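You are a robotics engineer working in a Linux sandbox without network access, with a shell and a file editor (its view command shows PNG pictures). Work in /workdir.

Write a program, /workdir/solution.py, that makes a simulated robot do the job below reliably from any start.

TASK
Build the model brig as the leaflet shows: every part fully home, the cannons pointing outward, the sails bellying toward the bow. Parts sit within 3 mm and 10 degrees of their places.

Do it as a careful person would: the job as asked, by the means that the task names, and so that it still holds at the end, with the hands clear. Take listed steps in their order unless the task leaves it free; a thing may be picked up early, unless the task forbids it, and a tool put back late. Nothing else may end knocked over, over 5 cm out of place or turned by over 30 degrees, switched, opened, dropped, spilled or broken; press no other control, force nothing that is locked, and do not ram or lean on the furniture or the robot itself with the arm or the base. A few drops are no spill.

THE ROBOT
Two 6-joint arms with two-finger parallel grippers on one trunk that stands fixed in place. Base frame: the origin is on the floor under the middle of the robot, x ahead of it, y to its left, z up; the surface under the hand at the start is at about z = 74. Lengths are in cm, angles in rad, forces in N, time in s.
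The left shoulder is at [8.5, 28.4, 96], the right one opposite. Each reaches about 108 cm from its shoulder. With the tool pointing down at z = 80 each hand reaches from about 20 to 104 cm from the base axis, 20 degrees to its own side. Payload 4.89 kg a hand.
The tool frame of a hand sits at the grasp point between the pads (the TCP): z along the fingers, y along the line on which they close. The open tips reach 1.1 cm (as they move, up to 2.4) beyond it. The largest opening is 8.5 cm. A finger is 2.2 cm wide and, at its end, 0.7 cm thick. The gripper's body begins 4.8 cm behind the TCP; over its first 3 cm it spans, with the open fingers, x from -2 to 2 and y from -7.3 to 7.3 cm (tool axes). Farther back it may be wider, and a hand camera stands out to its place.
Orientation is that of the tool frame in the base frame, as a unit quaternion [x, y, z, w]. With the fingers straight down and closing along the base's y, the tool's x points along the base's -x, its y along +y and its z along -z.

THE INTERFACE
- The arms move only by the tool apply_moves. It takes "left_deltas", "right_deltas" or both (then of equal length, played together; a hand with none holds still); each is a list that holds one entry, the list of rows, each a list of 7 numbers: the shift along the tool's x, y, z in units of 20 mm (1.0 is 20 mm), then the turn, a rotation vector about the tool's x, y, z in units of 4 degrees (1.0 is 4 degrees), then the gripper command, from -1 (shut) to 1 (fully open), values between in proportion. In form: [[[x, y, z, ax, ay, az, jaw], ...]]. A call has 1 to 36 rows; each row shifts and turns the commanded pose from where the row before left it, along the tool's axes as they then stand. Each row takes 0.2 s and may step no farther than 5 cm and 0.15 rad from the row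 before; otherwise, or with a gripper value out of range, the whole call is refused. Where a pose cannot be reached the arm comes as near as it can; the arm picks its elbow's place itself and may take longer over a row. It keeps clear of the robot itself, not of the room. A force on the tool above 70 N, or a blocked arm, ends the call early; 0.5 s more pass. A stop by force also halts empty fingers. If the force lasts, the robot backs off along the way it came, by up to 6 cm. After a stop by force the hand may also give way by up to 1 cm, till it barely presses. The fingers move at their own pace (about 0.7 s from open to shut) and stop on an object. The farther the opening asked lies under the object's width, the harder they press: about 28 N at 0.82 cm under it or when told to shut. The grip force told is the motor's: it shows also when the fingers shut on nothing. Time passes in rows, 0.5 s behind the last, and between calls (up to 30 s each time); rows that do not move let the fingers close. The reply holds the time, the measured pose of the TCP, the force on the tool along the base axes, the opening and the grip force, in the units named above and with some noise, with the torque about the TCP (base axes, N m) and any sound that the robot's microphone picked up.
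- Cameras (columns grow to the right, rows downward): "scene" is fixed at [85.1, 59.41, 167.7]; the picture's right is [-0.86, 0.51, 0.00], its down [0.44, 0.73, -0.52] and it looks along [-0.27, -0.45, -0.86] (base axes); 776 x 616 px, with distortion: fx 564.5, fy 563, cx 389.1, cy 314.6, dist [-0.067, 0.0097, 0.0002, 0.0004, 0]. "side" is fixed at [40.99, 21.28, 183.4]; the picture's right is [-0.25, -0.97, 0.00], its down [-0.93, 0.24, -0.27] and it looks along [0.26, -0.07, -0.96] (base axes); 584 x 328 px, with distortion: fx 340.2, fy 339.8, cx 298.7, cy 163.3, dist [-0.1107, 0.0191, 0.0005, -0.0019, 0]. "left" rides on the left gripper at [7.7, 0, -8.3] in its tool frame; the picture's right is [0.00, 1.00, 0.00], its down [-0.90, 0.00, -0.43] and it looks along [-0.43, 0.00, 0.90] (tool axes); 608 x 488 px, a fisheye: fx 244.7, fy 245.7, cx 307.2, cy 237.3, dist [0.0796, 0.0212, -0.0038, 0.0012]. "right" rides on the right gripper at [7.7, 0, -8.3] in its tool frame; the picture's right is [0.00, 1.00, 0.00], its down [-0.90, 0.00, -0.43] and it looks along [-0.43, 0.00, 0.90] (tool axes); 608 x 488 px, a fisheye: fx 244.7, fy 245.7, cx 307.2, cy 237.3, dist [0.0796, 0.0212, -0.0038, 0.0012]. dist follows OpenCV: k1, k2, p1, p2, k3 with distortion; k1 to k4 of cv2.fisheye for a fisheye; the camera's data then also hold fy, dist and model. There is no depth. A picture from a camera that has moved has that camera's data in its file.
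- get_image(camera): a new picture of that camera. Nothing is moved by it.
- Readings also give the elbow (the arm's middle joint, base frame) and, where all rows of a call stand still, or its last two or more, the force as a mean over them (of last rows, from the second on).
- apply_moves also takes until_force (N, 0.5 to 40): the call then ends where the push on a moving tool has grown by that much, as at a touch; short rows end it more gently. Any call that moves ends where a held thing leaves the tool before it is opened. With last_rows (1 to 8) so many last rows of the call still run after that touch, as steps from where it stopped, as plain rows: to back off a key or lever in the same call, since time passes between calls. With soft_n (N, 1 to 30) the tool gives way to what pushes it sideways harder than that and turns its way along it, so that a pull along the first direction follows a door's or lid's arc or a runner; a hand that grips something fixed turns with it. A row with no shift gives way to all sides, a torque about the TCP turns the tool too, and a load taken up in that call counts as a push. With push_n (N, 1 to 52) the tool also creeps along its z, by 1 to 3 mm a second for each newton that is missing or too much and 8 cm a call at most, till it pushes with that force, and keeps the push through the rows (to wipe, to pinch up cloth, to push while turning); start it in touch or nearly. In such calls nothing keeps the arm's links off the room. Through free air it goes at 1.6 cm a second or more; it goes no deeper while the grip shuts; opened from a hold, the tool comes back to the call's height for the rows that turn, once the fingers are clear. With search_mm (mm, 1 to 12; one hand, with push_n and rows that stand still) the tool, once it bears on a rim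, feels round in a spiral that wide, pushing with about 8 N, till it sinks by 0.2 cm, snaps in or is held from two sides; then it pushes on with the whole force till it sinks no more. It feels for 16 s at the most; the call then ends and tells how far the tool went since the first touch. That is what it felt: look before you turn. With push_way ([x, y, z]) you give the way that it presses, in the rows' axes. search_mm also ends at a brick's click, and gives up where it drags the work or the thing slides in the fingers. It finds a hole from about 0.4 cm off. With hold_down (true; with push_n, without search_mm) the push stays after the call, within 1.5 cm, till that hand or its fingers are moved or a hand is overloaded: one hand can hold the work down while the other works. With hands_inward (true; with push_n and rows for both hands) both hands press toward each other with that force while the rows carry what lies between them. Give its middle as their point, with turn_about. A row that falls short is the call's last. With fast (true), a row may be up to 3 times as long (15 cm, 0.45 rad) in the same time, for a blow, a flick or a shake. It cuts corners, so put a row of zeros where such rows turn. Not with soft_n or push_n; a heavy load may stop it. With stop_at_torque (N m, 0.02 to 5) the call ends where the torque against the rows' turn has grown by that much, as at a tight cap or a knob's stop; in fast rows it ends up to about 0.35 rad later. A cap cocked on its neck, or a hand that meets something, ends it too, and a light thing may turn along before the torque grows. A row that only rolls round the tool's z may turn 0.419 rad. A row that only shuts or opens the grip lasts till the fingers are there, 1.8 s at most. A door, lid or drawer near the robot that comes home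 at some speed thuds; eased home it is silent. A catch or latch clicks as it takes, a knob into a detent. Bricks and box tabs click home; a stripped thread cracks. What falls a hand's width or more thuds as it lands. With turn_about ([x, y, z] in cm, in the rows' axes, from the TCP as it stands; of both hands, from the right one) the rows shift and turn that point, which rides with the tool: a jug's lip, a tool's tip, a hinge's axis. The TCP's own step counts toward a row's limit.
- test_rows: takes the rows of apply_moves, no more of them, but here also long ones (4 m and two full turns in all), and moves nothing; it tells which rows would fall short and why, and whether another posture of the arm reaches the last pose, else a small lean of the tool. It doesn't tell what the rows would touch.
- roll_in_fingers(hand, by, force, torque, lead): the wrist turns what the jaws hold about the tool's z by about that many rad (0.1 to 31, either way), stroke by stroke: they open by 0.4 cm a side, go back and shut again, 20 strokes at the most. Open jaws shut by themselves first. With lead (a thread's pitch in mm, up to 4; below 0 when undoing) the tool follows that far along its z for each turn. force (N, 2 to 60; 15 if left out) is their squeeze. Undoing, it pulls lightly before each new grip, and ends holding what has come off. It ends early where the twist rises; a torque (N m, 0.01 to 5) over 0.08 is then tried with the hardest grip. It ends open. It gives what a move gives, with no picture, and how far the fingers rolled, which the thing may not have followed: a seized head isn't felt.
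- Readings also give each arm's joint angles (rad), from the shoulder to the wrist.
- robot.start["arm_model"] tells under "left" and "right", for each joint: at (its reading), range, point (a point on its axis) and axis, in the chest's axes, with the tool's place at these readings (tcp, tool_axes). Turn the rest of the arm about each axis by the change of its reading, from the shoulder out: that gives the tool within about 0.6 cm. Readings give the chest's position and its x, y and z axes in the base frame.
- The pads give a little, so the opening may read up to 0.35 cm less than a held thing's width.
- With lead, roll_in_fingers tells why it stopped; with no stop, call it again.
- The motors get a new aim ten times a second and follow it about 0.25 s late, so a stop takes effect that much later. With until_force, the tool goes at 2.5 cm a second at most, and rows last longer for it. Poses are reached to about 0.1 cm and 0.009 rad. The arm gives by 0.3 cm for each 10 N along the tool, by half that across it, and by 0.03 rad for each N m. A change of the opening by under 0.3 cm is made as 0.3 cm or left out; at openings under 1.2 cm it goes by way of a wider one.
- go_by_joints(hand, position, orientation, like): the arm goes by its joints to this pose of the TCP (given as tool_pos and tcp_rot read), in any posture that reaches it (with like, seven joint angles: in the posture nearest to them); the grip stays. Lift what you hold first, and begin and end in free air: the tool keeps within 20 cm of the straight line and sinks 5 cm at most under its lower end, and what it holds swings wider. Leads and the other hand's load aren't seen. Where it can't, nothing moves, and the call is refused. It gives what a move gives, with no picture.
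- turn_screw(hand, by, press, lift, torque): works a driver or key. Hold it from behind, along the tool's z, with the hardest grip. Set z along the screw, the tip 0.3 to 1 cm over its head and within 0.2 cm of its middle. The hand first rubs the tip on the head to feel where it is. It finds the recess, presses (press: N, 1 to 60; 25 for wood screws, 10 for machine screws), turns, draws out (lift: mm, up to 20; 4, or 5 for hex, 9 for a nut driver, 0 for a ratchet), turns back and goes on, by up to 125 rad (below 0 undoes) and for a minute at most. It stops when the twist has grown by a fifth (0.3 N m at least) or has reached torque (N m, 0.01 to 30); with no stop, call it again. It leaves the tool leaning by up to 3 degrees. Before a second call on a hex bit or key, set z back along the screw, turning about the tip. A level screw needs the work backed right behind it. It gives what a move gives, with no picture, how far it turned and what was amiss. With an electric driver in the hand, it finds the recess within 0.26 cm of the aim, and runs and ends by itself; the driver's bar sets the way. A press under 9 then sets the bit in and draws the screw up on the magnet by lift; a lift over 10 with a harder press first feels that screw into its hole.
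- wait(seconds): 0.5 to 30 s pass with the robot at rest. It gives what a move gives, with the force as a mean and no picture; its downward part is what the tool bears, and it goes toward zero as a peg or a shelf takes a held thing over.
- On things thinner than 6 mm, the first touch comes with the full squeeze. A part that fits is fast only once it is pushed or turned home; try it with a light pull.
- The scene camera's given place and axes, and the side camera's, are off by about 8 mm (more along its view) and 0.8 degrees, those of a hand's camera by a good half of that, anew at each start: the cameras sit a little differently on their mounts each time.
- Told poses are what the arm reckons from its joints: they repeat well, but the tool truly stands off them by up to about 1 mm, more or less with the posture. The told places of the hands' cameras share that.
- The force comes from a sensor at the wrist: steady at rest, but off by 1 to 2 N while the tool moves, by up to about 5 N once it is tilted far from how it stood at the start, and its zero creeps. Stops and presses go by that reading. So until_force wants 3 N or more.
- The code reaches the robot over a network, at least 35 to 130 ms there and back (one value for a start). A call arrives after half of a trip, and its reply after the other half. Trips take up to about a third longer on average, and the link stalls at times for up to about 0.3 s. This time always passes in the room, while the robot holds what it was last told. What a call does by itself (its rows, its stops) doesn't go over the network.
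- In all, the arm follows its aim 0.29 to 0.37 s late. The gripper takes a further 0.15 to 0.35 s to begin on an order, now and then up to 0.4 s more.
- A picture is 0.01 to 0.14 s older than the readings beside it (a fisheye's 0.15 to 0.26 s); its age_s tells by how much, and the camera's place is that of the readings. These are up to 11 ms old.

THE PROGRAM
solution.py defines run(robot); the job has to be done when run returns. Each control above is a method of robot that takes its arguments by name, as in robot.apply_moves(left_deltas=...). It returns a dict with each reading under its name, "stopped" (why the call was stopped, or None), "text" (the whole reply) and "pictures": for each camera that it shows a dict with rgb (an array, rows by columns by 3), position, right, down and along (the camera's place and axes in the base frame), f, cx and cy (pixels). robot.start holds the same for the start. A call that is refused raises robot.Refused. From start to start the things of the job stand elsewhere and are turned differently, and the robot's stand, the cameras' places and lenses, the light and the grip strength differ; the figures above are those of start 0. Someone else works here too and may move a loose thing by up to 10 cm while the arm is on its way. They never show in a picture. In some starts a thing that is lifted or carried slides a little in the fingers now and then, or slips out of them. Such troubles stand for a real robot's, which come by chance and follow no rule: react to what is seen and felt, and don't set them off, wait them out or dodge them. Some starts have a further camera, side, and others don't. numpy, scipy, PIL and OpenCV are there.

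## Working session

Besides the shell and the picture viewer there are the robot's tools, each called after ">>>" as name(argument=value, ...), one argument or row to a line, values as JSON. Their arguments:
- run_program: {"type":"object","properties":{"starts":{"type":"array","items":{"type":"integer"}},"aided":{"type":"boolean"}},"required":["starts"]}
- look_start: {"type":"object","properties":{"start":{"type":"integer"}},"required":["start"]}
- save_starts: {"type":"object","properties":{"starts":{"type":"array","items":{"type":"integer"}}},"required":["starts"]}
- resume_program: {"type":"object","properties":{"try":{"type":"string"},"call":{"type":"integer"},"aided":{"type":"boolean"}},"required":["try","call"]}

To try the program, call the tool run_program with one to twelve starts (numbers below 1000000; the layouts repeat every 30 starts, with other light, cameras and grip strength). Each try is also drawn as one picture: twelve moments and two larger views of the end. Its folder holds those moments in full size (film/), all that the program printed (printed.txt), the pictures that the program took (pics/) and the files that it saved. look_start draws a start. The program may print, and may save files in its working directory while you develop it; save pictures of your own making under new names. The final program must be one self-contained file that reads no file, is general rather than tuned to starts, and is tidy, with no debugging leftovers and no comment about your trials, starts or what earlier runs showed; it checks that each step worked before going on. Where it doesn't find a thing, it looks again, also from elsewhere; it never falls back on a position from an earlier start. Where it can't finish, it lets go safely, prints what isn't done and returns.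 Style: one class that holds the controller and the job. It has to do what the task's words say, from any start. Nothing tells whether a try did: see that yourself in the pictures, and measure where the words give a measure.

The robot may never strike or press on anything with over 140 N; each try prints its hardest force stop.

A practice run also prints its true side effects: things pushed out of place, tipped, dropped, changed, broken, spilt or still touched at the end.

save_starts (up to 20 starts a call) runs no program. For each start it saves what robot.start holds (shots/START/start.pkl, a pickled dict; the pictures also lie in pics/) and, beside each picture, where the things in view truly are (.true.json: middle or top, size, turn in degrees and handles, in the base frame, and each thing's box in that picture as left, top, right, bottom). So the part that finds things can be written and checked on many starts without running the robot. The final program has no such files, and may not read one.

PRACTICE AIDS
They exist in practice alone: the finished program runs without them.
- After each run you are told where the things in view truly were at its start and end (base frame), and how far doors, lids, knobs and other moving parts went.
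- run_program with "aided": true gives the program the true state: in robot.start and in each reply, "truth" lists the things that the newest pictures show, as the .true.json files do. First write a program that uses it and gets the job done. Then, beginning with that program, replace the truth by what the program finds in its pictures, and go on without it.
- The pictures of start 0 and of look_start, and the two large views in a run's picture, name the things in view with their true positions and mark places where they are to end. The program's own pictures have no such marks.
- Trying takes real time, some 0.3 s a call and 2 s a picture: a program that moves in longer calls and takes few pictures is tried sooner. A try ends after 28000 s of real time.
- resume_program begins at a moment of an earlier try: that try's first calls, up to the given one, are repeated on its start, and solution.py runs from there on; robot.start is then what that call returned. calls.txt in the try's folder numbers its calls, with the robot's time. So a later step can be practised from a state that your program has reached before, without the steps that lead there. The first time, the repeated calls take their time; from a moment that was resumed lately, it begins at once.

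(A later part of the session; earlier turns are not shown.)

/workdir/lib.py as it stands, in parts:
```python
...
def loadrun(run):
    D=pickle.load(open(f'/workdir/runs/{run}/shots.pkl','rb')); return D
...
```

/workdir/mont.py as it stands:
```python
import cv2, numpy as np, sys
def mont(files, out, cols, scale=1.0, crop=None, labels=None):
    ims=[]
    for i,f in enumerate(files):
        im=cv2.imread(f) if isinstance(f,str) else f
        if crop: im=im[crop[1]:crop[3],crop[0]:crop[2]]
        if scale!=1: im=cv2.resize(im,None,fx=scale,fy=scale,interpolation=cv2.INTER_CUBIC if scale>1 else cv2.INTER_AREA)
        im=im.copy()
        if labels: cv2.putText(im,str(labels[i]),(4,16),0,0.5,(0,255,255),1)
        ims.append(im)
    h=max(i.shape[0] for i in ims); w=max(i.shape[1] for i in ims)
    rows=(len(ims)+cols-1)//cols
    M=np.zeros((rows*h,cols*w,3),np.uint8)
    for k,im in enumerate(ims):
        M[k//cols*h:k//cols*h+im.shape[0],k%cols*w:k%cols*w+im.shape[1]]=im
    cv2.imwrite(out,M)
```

>>> run_program(
  starts=[34,35,44,45,42,58,33,50,53,47,36,56],
  aided=true,
)

```text
start 34: the program ran to its end; ended at 70 s after 43 calls; force stops 0; side effects: none; picture: runs/012_start34/film.png
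truly, at the start (base frame, cm): ship cannon middle [46.9, 32.2, 75.3], turned 180.0 degrees; ship cannon middle [48.9, 11.8, 76.1], turned -102.0 degrees; ship cannon middle [55.7, 15.0, 76.1], turned -88.0 degrees; ship cannon middle [59.6, 11.6, 76.1], turned 82.0 degrees; deck house middle [51.7, -6.6, 76.7], turned 14.0 degrees; ship boat middle [55.4, 0.5, 76.0], turned -160.0 degrees; ship helm middle [57.1, -11.5, 76.8], turned -93.0 degrees; thick mast middle [76.0, -27.0, 80.9], turned -90.0 degrees; wide sail middle [73.0, 41.2, 78.9], turned -90.0 degrees; topmast middle [89.6, -27.7, 75.0], turned -93.0 degrees; narrow sail middle [57.0, 41.2, 79.1], turned -90.0 degrees; pennant middle [52.3, -36.5, 76.8], turned 108.0 degrees; thick mast middle [76.0, -34.0, 80.9], turned -90.0 degrees; wide sail middle [73.0, 33.7, 78.9], turned -90.0 degrees; topmast middle [63.7, -32.0, 79.5], turned -19.0 degrees; narrow sail middle [57.0, 33.7, 79.1], turned -90.0 degrees
truly, at the end (base frame, cm): ship cannon middle [46.9, 32.2, 75.3], turned 180.0 degrees; ship cannon middle [48.9, 11.8, 76.1], turned -102.0 degrees; ship cannon middle [55.7, 15.0, 76.1], turned -88.0 degrees; ship cannon middle [59.6, 11.6, 76.1], turned 82.0 degrees; deck house middle [51.7, -6.6, 76.7], turned 14.0 degrees; ship boat middle [55.4, 0.5, 76.0], turned -160.0 degrees; ship helm middle [57.1, -11.5, 76.8], turned -93.0 degrees; thick mast middle [76.0, -27.0, 80.9], turned -90.0 degrees; wide sail middle [73.0, 41.2, 78.9], turned -90.0 degrees; topmast middle [89.6, -27.7, 75.0], turned -93.0 degrees; narrow sail middle [57.0, 41.2, 79.1], turned -90.0 degrees; pennant middle [52.3, -36.5, 76.8], turned 108.0 degrees; thick mast middle [76.0, -34.0, 80.9], turned -90.0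 degrees; wide sail middle [73.0, 33.7, 78.9], turned -90.0 degrees; topmast middle [63.7, -32.0, 79.5], turned -19.0 degrees; narrow sail middle [57.0, 33.7, 79.1], turned -90.0 degrees

start 35: the program ran to its end; ended at 69 s after 43 calls; force stops 0; side effects: none; picture: runs/012_start35/film.png
truly, at the start (base frame, cm): ship cannon middle [41.6, 9.6, 75.3], turned -169.0 degrees; ship cannon middle [45.1, 3.3, 76.1], turned -29.0 degrees; ship cannon middle [50.7, 5.0, 76.1], turned -88.0 degrees; ship cannon middle [55.9, 1.5, 76.1], turned -6.0 degrees; deck house middle [45.7, -25.3, 76.7], turned -11.0 degrees; ship boat middle [52.0, -11.3, 76.0], turned 177.0 degrees; ship helm middle [51.4, -52.8, 74.9], turned -103.0 degrees; thick mast middle [71.0, -37.0, 80.9], turned -90.0 degrees; wide sail middle [68.0, 31.2, 78.9], turned -90.0 degrees; topmast middle [47.8, -47.3, 79.5], turned -143.0 degrees; narrow sail middle [52.0, 31.2, 79.1], turned -90.0 degrees; pennant middle [50.0, -33.9, 76.8], turned -166.0 degrees; thick mast middle [71.0, -44.0, 80.9], turned -90.0 degrees; wide sail middle [68.0, 23.7, 78.9], turned -90.0 degrees; topmast middle [59.2, -43.0, 79.5], turned -144.0 degrees; narrow sail middle [52.0, 23.7, 79.1], turned -90.0 degrees
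truly, at the end (base frame, cm): ship cannon middle [41.6, 9.6, 75.3], turned -169.0 degrees; ship cannon middle [45.1, 3.3, 76.1], turned -29.0 degrees; ship cannon middle [50.7, 5.0, 76.1], turned -88.0 degrees; ship cannon middle [55.9, 1.5, 76.1], turned -6.0 degrees; deck house middle [45.7, -25.3, 76.7], turned -11.0 degrees; ship boat middle [52.0, -11.3, 76.0], turned 177.0 degrees; ship helm middle [51.4, -52.8, 74.9], turned -103.0 degrees; thick mast middle [71.0, -37.0, 80.9], turned -90.0 degrees; wide sail middle [68.0, 31.2, 78.9], turned -90.0 degrees; topmast middle [47.8, -47.3, 79.5], turned -143.0 degrees; narrow sail middle [52.0, 31.2, 79.1], turned -90.0 degrees; pennant middle [50.0, -33.9, 76.8], turned -166.0 degrees; thick mast middle [71.0, -44.0, 80.9], turned -90.0 degrees; wide sail middle [68.0, 23.7, 78.9], turned -90.0 degrees; topmast middle [59.2, -43.0, 79.5], turned -144.0 degrees; narrow sail middle [52.0, 23.7, 79.1], turned -90.0 degrees

start 44: the program ran to its end; ended at 70 s after 43 calls; force stops 0; side effects: none; picture: runs/012_start44/film.png
truly, at the start (base frame, cm): ship cannon middle [46.7, 14.0, 75.3], turned 9.0 degrees; ship cannon middle [60.2, 28.5, 76.1], turned 27.0 degrees; ship cannon middle [59.4, 18.8, 76.1], turned -42.0 degrees; ship cannon middle [55.7, 14.4, 76.1], turned -81.0 degrees; deck house middle [59.9, -1.3, 76.7], turned 151.0 degrees; ship boat middle [58.9, 7.7, 76.0], turned -56.0 degrees; ship helm middle [48.4, -4.5, 76.8], turned 107.0 degrees; thick mast middle [76.0, -22.0, 80.9], turned -90.0 degrees; wide sail middle [73.0, 46.2, 78.9], turned -90.0 degrees; topmast middle [69.9, -25.7, 79.5], turned 52.0 degrees; narrow sail middle [57.0, 46.2, 79.1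], turned -90.0 degrees; pennant middle [85.0, -22.0, 74.7], turned 66.0 degrees; thick mast middle [76.0, -29.0, 80.9], turned -90.0 degrees; wide sail middle [73.0, 38.7, 78.9], turned -90.0 degrees; topmast middle [49.9, -21.4, 79.5], turned 61.0 degrees; narrow sail middle [57.0, 38.7, 79.1], turned -90.0 degrees
truly, at the end (base frame, cm): ship cannon middle [46.7, 14.0, 75.3], turned 9.0 degrees; ship cannon middle [60.2, 28.5, 76.1], turned 27.0 degrees; ship cannon middle [59.4, 18.8, 76.1], turned -42.0 degrees; ship cannon middle [55.7, 14.4, 76.1], turned -81.0 degrees; deck house middle [59.9, -1.3, 76.7], turned 151.0 degrees; ship boat middle [58.9, 7.7, 76.0], turned -56.0 degrees; ship helm middle [48.4, -4.5, 76.8], turned 107.0 degrees; thick mast middle [76.0, -22.0, 80.9], turned -90.0 degrees; wide sail middle [73.0, 46.2, 78.9], turned -90.0 degrees; topmast middle [69.9, -25.7, 79.5], turned 52.0 degrees; narrow sail middle [57.0, 46.2, 79.1], turned -90.0 degrees; pennant middle [85.0, -22.0, 74.7], turned 66.0 degrees; thick mast middle [76.0, -29.0, 80.9], turned -90.0 degrees; wide sail middle [73.0, 38.7, 78.9], turned -90.0 degrees; topmast middle [49.9, -21.4, 79.5], turned 61.0 degrees; narrow sail middle [57.0, 38.7, 79.1], turned -90.0 degrees

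start 45: the program ran to its end; ended at 71 s after 43 calls; force stops 0; side effects: none; picture: runs/012_start45/film.png
truly, at the start (base frame, cm): ship cannon middle [60.4, 0.5, 76.1], turned 90.0 degrees; ship cannon middle [69.9, 46.0, 74.8], turned -114.0 degrees; ship cannon middle [66.4, 6.3, 76.1], turned 44.0 degrees; ship cannon middle [60.7, 4.4, 76.1], turned -81.0 degrees; deck house middle [57.3, -18.6, 76.7], turned -142.0 degrees; ship boat middle [61.4, -5.2, 76.0], turned -128.0 degrees; ship helm middle [55.0, -5.0, 76.8], turned -106.0 degrees; thick mast middle [81.0, -32.0, 80.9], turned -90.0 degrees; wide sail middle [78.0, 36.2, 78.9], turned -90.0 degrees; topmast middle [64.5, -28.2, 79.5], turned -144.0 degrees; narrow sail middle [62.0, 36.2, 79.1], turned -90.0 degrees; pennant middle [75.3, -43.7, 76.8], turned -4.0 degrees; thick mast middle [81.0, -39.0, 80.9], turned -90.0 degrees; wide sail middle [78.0, 28.7, 78.9], turned -90.0 degrees; topmast middle [68.2, -34.7, 79.5], turned -114.0 degrees; narrow sail middle [62.0, 28.7, 79.1], turned -90.0 degrees
truly, at the end (base frame, cm): ship cannon middle [60.4, 0.5, 76.1], turned 90.0 degrees; ship cannon middle [69.9, 46.0, 74.8], turned -114.0 degrees; ship cannon middle [66.4, 6.3, 76.1], turned 44.0 degrees; ship cannon middle [60.7, 4.4, 76.1], turned -81.0 degrees; deck house middle [57.3, -18.6, 76.7], turned -142.0 degrees; ship boat middle [61.4, -5.2, 76.0], turned -128.0 degrees; ship helm middle [55.0, -5.0, 76.8], turned -106.0 degrees; thick mast middle [81.0, -32.0, 80.9], turned -90.0 degrees; wide sail middle [78.0, 36.2, 78.9], turned -90.0 degrees; topmast middle [64.5, -28.2, 79.5], turned -144.0 degrees; narrow sail middle [62.0, 36.2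, 79.1], turned -90.0 degrees; pennant middle [75.3, -43.7, 76.8], turned -4.0 degrees; thick mast middle [81.0, -39.0, 80.9], turned -90.0 degrees; wide sail middle [78.0, 28.7, 78.9], turned -90.0 degrees; topmast middle [68.2, -34.7, 79.5], turned -114.0 degrees; narrow sail middle [62.0, 28.7, 79.1], turned -90.0 degrees

start 42: the program ran to its end; ended at 71 s after 43 calls; force stops 0; side effects: none; picture: runs/012_start42/film.png
truly, at the start (base frame, cm): ship cannon middle [83.9, 35.4, 75.4], turned 49.0 degrees; ship cannon middle [56.5, -9.8, 76.1], turned -14.0 degrees; ship cannon middle [59.3, 12.5, 76.1], turned 90.0 degrees; ship cannon middle [58.0, 4.7, 76.1], turned -87.0 degrees; deck house middle [50.3, 12.0, 76.7], turned 80.0 degrees; ship boat middle [57.1, -0.4, 76.0], turned 165.0 degrees; ship helm middle [48.8, 4.0, 76.8], turned 113.0 degrees; thick mast middle [76.0, -27.0, 80.9], turned -90.0 degrees; wide sail middle [73.0, 41.2, 78.9], turned -90.0 degrees; topmast middle [63.4, -23.6, 79.5], turned 173.0 degrees; narrow sail middle [57.0, 41.2, 79.1], turned -90.0 degrees; pennant middle [49.9, -22.4, 76.8], turned -146.0 degrees; thick mast middle [76.0, -34.0, 80.9], turned -90.0 degrees; wide sail middle [73.0, 33.7, 78.9], turned -90.0 degrees; topmast middle [68.0, -29.5, 79.5], turned -10.0 degrees; narrow sail middle [57.0, 33.7, 79.1], turned -90.0 degrees
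truly, at the end (base frame, cm): ship cannon middle [83.9, 35.4, 75.4], turned 49.0 degrees; ship cannon middle [56.5, -9.8, 76.1], turned -14.0 degrees; ship cannon middle [59.3, 12.5, 76.1], turned 90.0 degrees; ship cannon middle [58.0, 4.7, 76.1], turned -87.0 degrees; deck house middle [50.3, 12.0, 76.7], turned 80.0 degrees; ship boat middle [57.1, -0.4, 76.0], turned 165.0 degrees; ship helm middle [48.8, 4.0, 76.8], turned 113.0 degrees; thick mast middle [76.0, -27.0, 80.9], turned -90.0 degrees; wide sail middle [73.0, 41.2, 78.9], turned -90.0 degrees; topmast middle [63.4, -23.6, 79.5], turned 173.0 degrees; narrow sail middle [57.0, 41.2, 79.1], turned -90.0 degrees; pennant middle [49.9, -22.4, 76.8], turned -146.0 degrees; thick mast middle [76.0, -34.0, 80.9], turned -90.0 degrees; wide sail middle [73.0, 33.7, 78.9], turned -90.0 degrees; topmast middle [68.0, -29.5, 79.5], turned -10.0 degrees; narrow sail middle [57.0, 33.7, 79.1], turned -90.0 degrees

start 58: the program ran to its end; ended at 72 s after 43 calls; force stops 0; side effects: none; picture: runs/012_start58/film.png
truly, at the start (base frame, cm): ship cannon middle [52.5, -8.2, 75.9], turned 123.0 degrees; ship cannon middle [63.7, 36.4, 76.1], turned 13.0 degrees; ship cannon middle [60.7, 5.0, 76.1], turned -88.0 degrees; ship cannon middle [65.7, 0.7, 76.1], turned -84.0 degrees; deck house middle [63.1, -28.2, 76.7], turned 77.0 degrees; ship boat middle [61.5, -8.5, 76.0], turned -84.0 degrees; ship helm middle [55.3, -18.2, 76.8], turned 11.0 degrees; thick mast middle [81.0, -37.0, 80.9], turned -90.0 degrees; wide sail middle [78.0, 31.2, 78.9], turned -90.0 degrees; topmast middle [59.1, -48.1, 79.5], turned -171.0 degrees; narrow sail middle [62.0, 31.2, 79.1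], turned -90.0 degrees; pennant middle [67.5, -34.7, 76.8], turned -41.0 degrees; thick mast middle [81.0, -44.0, 80.9], turned -90.0 degrees; wide sail middle [78.0, 23.7, 78.9], turned -90.0 degrees; topmast middle [86.0, -29.8, 79.5], turned -18.0 degrees; narrow sail middle [62.0, 23.7, 79.1], turned -90.0 degrees
truly, at the end (base frame, cm): ship cannon middle [52.5, -8.2, 75.9], turned 123.0 degrees; ship cannon middle [63.7, 36.4, 76.1], turned 13.0 degrees; ship cannon middle [60.7, 5.0, 76.1], turned -88.0 degrees; ship cannon middle [65.7, 0.7, 76.1], turned -84.0 degrees; deck house middle [63.1, -28.2, 76.7], turned 77.0 degrees; ship boat middle [61.5, -8.5, 76.0], turned -84.0 degrees; ship helm middle [55.3, -18.2, 76.8], turned 11.0 degrees; thick mast middle [81.0, -37.0, 80.9], turned -90.0 degrees; wide sail middle [78.0, 31.2, 78.9], turned -90.0 degrees; topmast middle [59.1, -48.1, 79.5], turned -171.0 degrees; narrow sail middle [62.0, 31.2, 79.1], turned -90.0 degrees; pennant middle [67.5, -34.7, 76.8], turned -41.0 degrees; thick mast middle [81.0, -44.0, 80.9], turned -90.0 degrees; wide sail middle [78.0, 23.7, 78.9], turned -90.0 degrees; topmast middle [86.0, -29.8, 79.5], turned -18.0 degrees; narrow sail middle [62.0, 23.7, 79.1], turned -90.0 degrees

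start 33: the program ran to its end; ended at 71 s after 43 calls; force stops 0; side effects: none; picture: runs/012_start33/film.png
truly, at the start (base frame, cm): ship cannon middle [57.1, 25.8, 75.3], turned 89.0 degrees; ship cannon middle [61.2, 11.1, 76.1], turned -80.0 degrees; ship cannon middle [65.7, 20.0, 76.1], turned -88.0 degrees; ship cannon middle [71.8, 13.1, 76.1], turned -2.0 degrees; deck house middle [59.3, 3.2, 76.7], turned -114.0 degrees; ship boat middle [71.4, 5.9, 76.0], turned -72.0 degrees; ship helm middle [69.7, -6.7, 76.8], turned -98.0 degrees; thick mast middle [86.0, -22.0, 80.9], turned -90.0 degrees; wide sail middle [83.0, 46.2, 78.9], turned -90.0 degrees; topmast middle [61.3, -22.6, 79.5], turned 127.0 degrees; narrow sail middle [67.0, 46.2, 79.1], turned -90.0 degrees; pennant middle [67.4, -32.5, 76.8], turned -89.0 degrees; thick mast middle [86.0, -29.0, 80.9], turned -90.0 degrees; wide sail middle [83.0, 38.7, 78.9], turned -90.0 degrees; topmast middle [74.3, -32.9, 79.5], turned -80.0 degrees; narrow sail middle [67.0, 38.7, 79.1], turned -90.0 degrees
truly, at the end (base frame, cm): ship cannon middle [57.1, 25.8, 75.3], turned 89.0 degrees; ship cannon middle [61.2, 11.1, 76.1], turned -80.0 degrees; ship cannon middle [65.7, 20.0, 76.1], turned -88.0 degrees; ship cannon middle [71.8, 13.1, 76.1], turned -2.0 degrees; deck house middle [59.3, 3.2, 76.7], turned -114.0 degrees; ship boat middle [71.4, 5.9, 76.0], turned -72.0 degrees; ship helm middle [69.7, -6.7, 76.8], turned -98.0 degrees; thick mast middle [86.0, -22.0, 80.9], turned -90.0 degrees; wide sail middle [83.0, 46.2, 78.9], turned -90.0 degrees; topmast middle [61.3, -22.6, 79.5], turned 127.0 degrees; narrow sail middle [67.0, 46.2, 79.1],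 turned -90.0 degrees; pennant middle [67.4, -32.5, 76.8], turned -89.0 degrees; thick mast middle [86.0, -29.0, 80.9], turned -90.0 degrees; wide sail middle [83.0, 38.7, 78.9], turned -90.0 degrees; topmast middle [74.3, -32.9, 79.5], turned -80.0 degrees; narrow sail middle [67.0, 38.7, 79.1], turned -90.0 degrees

start 50: the program ran to its end; ended at 66 s after 43 calls; force stops 0; side effects: none; picture: runs/012_start50/film.png
truly, at the start (base frame, cm): ship cannon middle [51.6, 57.1, 76.1], turned 45.0 degrees; ship cannon middle [43.6, 44.1, 76.1], turned -3.0 degrees; ship cannon middle [56.1, 22.5, 76.1], turned -93.0 degrees; ship cannon middle [51.0, 17.9, 76.1], turned -134.0 degrees; deck house middle [45.2, 8.7, 76.7], turned 69.0 degrees; ship boat middle [54.7, 10.0, 76.0], turned 147.0 degrees; ship helm middle [45.3, -5.5, 76.8], turned -113.0 degrees; thick mast middle [71.0, -17.0, 80.9], turned -90.0 degrees; wide sail middle [68.0, 51.2, 78.9], turned -90.0 degrees; topmast middle [66.2, -16.3, 79.5], turned 37.0 degrees; narrow sail middle [52.0, 51.2, 79.1], turned -90.0 degrees; pennant middle [44.6, -23.4, 76.8], turned 179.0 degrees; thick mast middle [71.0, -24.0, 80.9], turned -90.0 degrees; wide sail middle [68.0, 43.7, 78.9], turned -90.0 degrees; topmast middle [83.7, -9.3, 75.0], turned 94.0 degrees; narrow sail middle [52.0, 43.7, 79.1], turned -90.0 degrees
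truly, at the end (base frame, cm): ship cannon middle [51.6, 57.1, 76.1], turned 45.0 degrees; ship cannon middle [43.6, 44.1, 76.1], turned -3.0 degrees; ship cannon middle [56.1, 22.5, 76.1], turned -93.0 degrees; ship cannon middle [51.0, 17.9, 76.1], turned -134.0 degrees; deck house middle [45.2, 8.7, 76.7], turned 69.0 degrees; ship boat middle [54.7, 10.0, 76.0], turned 147.0 degrees; ship helm middle [45.3, -5.5, 76.8], turned -113.0 degrees; thick mast middle [71.0, -17.0, 80.9], turned -90.0 degrees; wide sail middle [68.0, 51.2, 78.9], turned -90.0 degrees; topmast middle [66.2, -16.3, 79.5], turned 37.0 degrees; narrow sail middle [52.0, 51.2, 79.1], turned -90.0 degrees; pennant middle [44.6, -23.4, 76.8], turned 179.0 degrees; thick mast middle [71.0, -24.0, 80.9], turned -90.0 degrees; wide sail middle [68.0, 43.7, 78.9], turned -90.0 degrees; topmast middle [83.7, -9.3, 75.0], turned 94.0 degrees; narrow sail middle [52.0, 43.7, 79.1], turned -90.0 degrees

start 53: the program ran to its end; ended at 70 s after 43 calls; force stops 0; side effects: none; picture: runs/012_start53/film.png
truly, at the start (base frame, cm): ship cannon middle [43.3, 10.4, 76.1], turned -64.0 degrees; ship cannon middle [42.6, 17.0, 76.1], turned -52.0 degrees; ship cannon middle [51.4, 4.5, 76.1], turned 120.0 degrees; ship cannon middle [50.7, -0.6, 76.1], turned -81.0 degrees; deck house middle [47.1, -17.5, 76.7], turned -7.0 degrees; ship boat middle [53.7, -8.1, 76.0], turned 89.0 degrees; ship helm middle [59.6, -52.7, 74.9], turned 135.0 degrees; thick mast middle [71.0, -37.0, 80.9], turned -90.0 degrees; wide sail middle [68.0, 31.2, 78.9], turned -90.0 degrees; topmast middle [59.7, -45.2, 79.5], turned 14.0 degrees; narrow sail middle [52.0, 31.2, 79.1],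 turned -90.0 degrees; pennant middle [48.6, -43.8, 76.8], turned -47.0 degrees; thick mast middle [71.0, -44.0, 80.9], turned -90.0 degrees; wide sail middle [68.0, 23.7, 78.9], turned -90.0 degrees; topmast middle [76.3, -32.2, 79.5], turned -5.0 degrees; narrow sail middle [52.0, 23.7, 79.1], turned -90.0 degrees
truly, at the end (base frame, cm): ship cannon middle [43.3, 10.4, 76.1], turned -64.0 degrees; ship cannon middle [42.6, 17.0, 76.1], turned -52.0 degrees; ship cannon middle [51.4, 4.5, 76.1], turned 120.0 degrees; ship cannon middle [50.7, -0.6, 76.1], turned -81.0 degrees; deck house middle [47.1, -17.5, 76.7], turned -7.0 degrees; ship boat middle [53.7, -8.1, 76.0], turned 89.0 degrees; ship helm middle [59.6, -52.7, 74.9], turned 135.0 degrees; thick mast middle [71.0, -37.0, 80.9], turned -90.0 degrees; wide sail middle [68.0, 31.2, 78.9], turned -90.0 degrees; topmast middle [59.7, -45.2, 79.5], turned 14.0 degrees; narrow sail middle [52.0, 31.2, 79.1], turned -90.0 degrees; pennant middle [48.6, -43.8, 76.8], turned -47.0 degrees; thick mast middle [71.0, -44.0, 80.9], turned -90.0 degrees; wide sail middle [68.0, 23.7, 78.9], turned -90.0 degrees; topmast middle [76.3, -32.2, 79.5], turned -5.0 degrees; narrow sail middle [52.0, 23.7, 79.1], turned -90.0 degrees

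start 47: the program ran to its end; ended at 68 s after 43 calls; force stops 0; side effects: none; picture: runs/012_start47/film.png
truly, at the start (base frame, cm): ship cannon middle [46.0, 7.4, 74.8], turned -172.0 degrees; ship cannon middle [50.7, 29.2, 76.1], turned 65.0 degrees; ship cannon middle [58.4, 26.3, 76.1], turned -87.0 degrees; ship cannon middle [58.7, 19.9, 76.1], turned 14.0 degrees; deck house middle [60.3, -0.4, 76.7], turned 3.0 degrees; ship boat middle [56.1, 8.3, 76.0], turned -106.0 degrees; ship helm middle [54.2, 1.3, 76.8], turned 66.0 degrees; thick mast middle [76.0, -17.0, 80.9], turned -90.0 degrees; wide sail middle [73.0, 51.2, 78.9], turned -90.0 degrees; topmast middle [55.0, -27.9, 79.5], turned -78.0 degrees; narrow sail middle [57.0, 51.2, 79.1], turned -90.0 degrees; pennant middle [60.9, -14.6, 76.8], turned 151.0 degrees; thick mast middle [76.0, -24.0, 80.9], turned -90.0 degrees; wide sail middle [73.0, 43.7, 78.9], turned -90.0 degrees; topmast middle [49.3, -17.4, 79.5], turned -178.0 degrees; narrow sail middle [57.0, 43.7, 79.1], turned -90.0 degrees
truly, at the end (base frame, cm): ship cannon middle [46.0, 7.4, 74.8], turned -172.0 degrees; ship cannon middle [50.7, 29.2, 76.1], turned 65.0 degrees; ship cannon middle [58.4, 26.3, 76.1], turned -87.0 degrees; ship cannon middle [58.7, 19.9, 76.1], turned 14.0 degrees; deck house middle [60.3, -0.4, 76.7], turned 3.0 degrees; ship boat middle [56.1, 8.3, 76.0], turned -106.0 degrees; ship helm middle [54.2, 1.3, 76.8], turned 66.0 degrees; thick mast middle [76.0, -17.0, 80.9], turned -90.0 degrees; wide sail middle [73.0, 51.2, 78.9], turned -90.0 degrees; topmast middle [55.0, -27.9, 79.5], turned -78.0 degrees; narrow sail middle [57.0, 51.2, 79.1], turned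 -90.0 degrees; pennant middle [60.9, -14.6, 76.8], turned 151.0 degrees; thick mast middle [76.0, -24.0, 80.9], turned -90.0 degrees; wide sail middle [73.0, 43.7, 78.9], turned -90.0 degrees; topmast middle [49.3, -17.4, 79.5], turned -178.0 degrees; narrow sail middle [57.0, 43.7, 79.1], turned -90.0 degrees

start 36: the program ran to its end; ended at 70 s after 43 calls; force stops 0; side effects: none; picture: runs/012_start36/film.png
truly, at the start (base frame, cm): ship cannon middle [59.9, 12.2, 76.1], turned -20.0 degrees; ship cannon middle [60.4, -20.6, 76.1], turned 122.0 degrees; ship cannon middle [66.1, -5.7, 76.1], turned -131.0 degrees; ship cannon middle [60.7, -0.6, 76.1], turned -81.0 degrees; deck house middle [53.8, -19.8, 76.7], turned 116.0 degrees; ship boat middle [65.9, 4.2, 76.0], turned -75.0 degrees; ship helm middle [65.7, -21.3, 76.8], turned 126.0 degrees; thick mast middle [81.0, -37.0, 80.9], turned -90.0 degrees; wide sail middle [78.0, 31.2, 78.9], turned -90.0 degrees; topmast middle [69.0, -42.1, 79.5], turned -136.0 degrees; narrow sail middle [62.0, 31.2, 79.1], turned -90.0 degrees; pennant middle [77.1, -33.6, 76.8], turned -85.0 degrees; thick mast middle [81.0, -44.0, 80.9], turned -90.0 degrees; wide sail middle [78.0, 23.7, 78.9], turned -90.0 degrees; topmast middle [86.1, -44.6, 79.5], turned 3.0 degrees; narrow sail middle [62.0, 23.7, 79.1], turned -90.0 degrees
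truly, at the end (base frame, cm): ship cannon middle [59.9, 12.2, 76.1], turned -20.0 degrees; ship cannon middle [60.4, -20.6, 76.1], turned 122.0 degrees; ship cannon middle [66.1, -5.7, 76.1], turned -131.0 degrees; ship cannon middle [60.7, -0.6, 76.1], turned -81.0 degrees; deck house middle [53.8, -19.8, 76.7], turned 116.0 degrees; ship boat middle [65.9, 4.2, 76.0], turned -75.0 degrees; ship helm middle [65.7, -21.3, 76.8], turned 126.0 degrees; thick mast middle [81.0, -37.0, 80.9], turned -90.0 degrees; wide sail middle [78.0, 31.2, 78.9], turned -90.0 degrees; topmast middle [69.0, -42.1, 79.5], turned -136.0 degrees; narrow sail middle [62.0, 31.2, 79.1], turned -90.0 degrees; pennant middle [77.1, -33.6, 76.8], turned -85.0 degrees; thick mast middle [81.0, -44.0, 80.9], turned -90.0 degrees; wide sail middle [78.0, 23.7, 78.9], turned -90.0 degrees; topmast middle [86.1, -44.6, 79.5], turned 3.0 degrees; narrow sail middle [62.0, 23.7, 79.1], turned -90.0 degrees

start 56: the program ran to its end; ended at 68 s after 43 calls; force stops 0; side effects: none; picture: runs/012_start56/film.png
truly, at the start (base frame, cm): ship cannon middle [64.6, 44.4, 75.3], turned -48.0 degrees; ship cannon middle [58.5, 20.3, 76.1], turned 15.0 degrees; ship cannon middle [58.5, 9.9, 76.1], turned 75.0 degrees; ship cannon middle [54.9, 3.7, 76.1], turned -4.0 degrees; deck house middle [52.5, -19.2, 76.7], turned -57.0 degrees; ship boat middle [55.6, -4.7, 76.0], turned -103.0 degrees; ship helm middle [67.0, -44.1, 76.8], turned 92.0 degrees; thick mast middle [76.0, -32.0, 80.9], turned -90.0 degrees; wide sail middle [73.0, 36.2, 78.9], turned -90.0 degrees; topmast middle [81.5, -36.2, 79.5], turned -69.0 degrees; narrow sail middle [57.0, 36.2,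 79.1], turned -90.0 degrees; pennant middle [59.7, -30.9, 76.8], turned -118.0 degrees; thick mast middle [76.0, -39.0, 80.9], turned -90.0 degrees; wide sail middle [73.0, 28.7, 78.9], turned -90.0 degrees; topmast middle [80.6, -30.0, 79.5], turned 117.0 degrees; narrow sail middle [57.0, 28.7, 79.1], turned -90.0 degrees
truly, at the end (base frame, cm): ship cannon middle [64.6, 44.4, 75.3], turned -48.0 degrees; ship cannon middle [58.5, 20.3, 76.1], turned 15.0 degrees; ship cannon middle [58.5, 9.9, 76.1], turned 75.0 degrees; ship cannon middle [54.9, 3.7, 76.1], turned -4.0 degrees; deck house middle [52.5, -19.2, 76.7], turned -57.0 degrees; ship boat middle [55.6, -4.7, 76.0], turned -103.0 degrees; ship helm middle [67.0, -44.1, 76.8], turned 92.0 degrees; thick mast middle [76.0, -32.0, 80.9], turned -90.0 degrees; wide sail middle [73.0, 36.2, 78.9], turned -90.0 degrees; topmast middle [81.5, -36.2, 79.5], turned -69.0 degrees; narrow sail middle [57.0, 36.2, 79.1], turned -90.0 degrees; pennant middle [59.7, -30.9, 76.8], turned -118.0 degrees; thick mast middle [76.0, -39.0, 80.9], turned -90.0 degrees; wide sail middle [73.0, 28.7, 78.9], turned -90.0 degrees; topmast middle [80.6, -30.0, 79.5], turned 117.0 degrees; narrow sail middle [57.0, 28.7, 79.1], turned -90.0 degrees
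```

```bash
cd /workdir && grep -h calibrated runs/012*/log.txt | awk '{printf "%s:%s ",$3,$4}'; cat > t6.py <<'E'
from lib import *
out=[]
for run,idx in (('012_start34',(15,16,17)),('012_start50',(15,16,12)),('012_start45',(13,14,18))):
    D=loadrun(run)
    for i in idx: out.append(cv2.imdecode(D['shots'][i]['rgb'],1)[...,::-1])
mont(out,'v/m1.png',3,crop=(54,0,554,360),scale=0.9)
E
python3 t6.py
```

```text
5:0.888 5:0.869 5:0.902 5:0.907 5:0.881 5:0.878 5:0.919 5:0.899 5:0.914 5:0.914 5:0.916 5:0.927 5:0.869 5:0.884 5:0.894 5:0.901 5:0.903 5:0.907 5:0.881 5:0.912 5:0.879 5:0.907 5:0.921 5:0.909 
```

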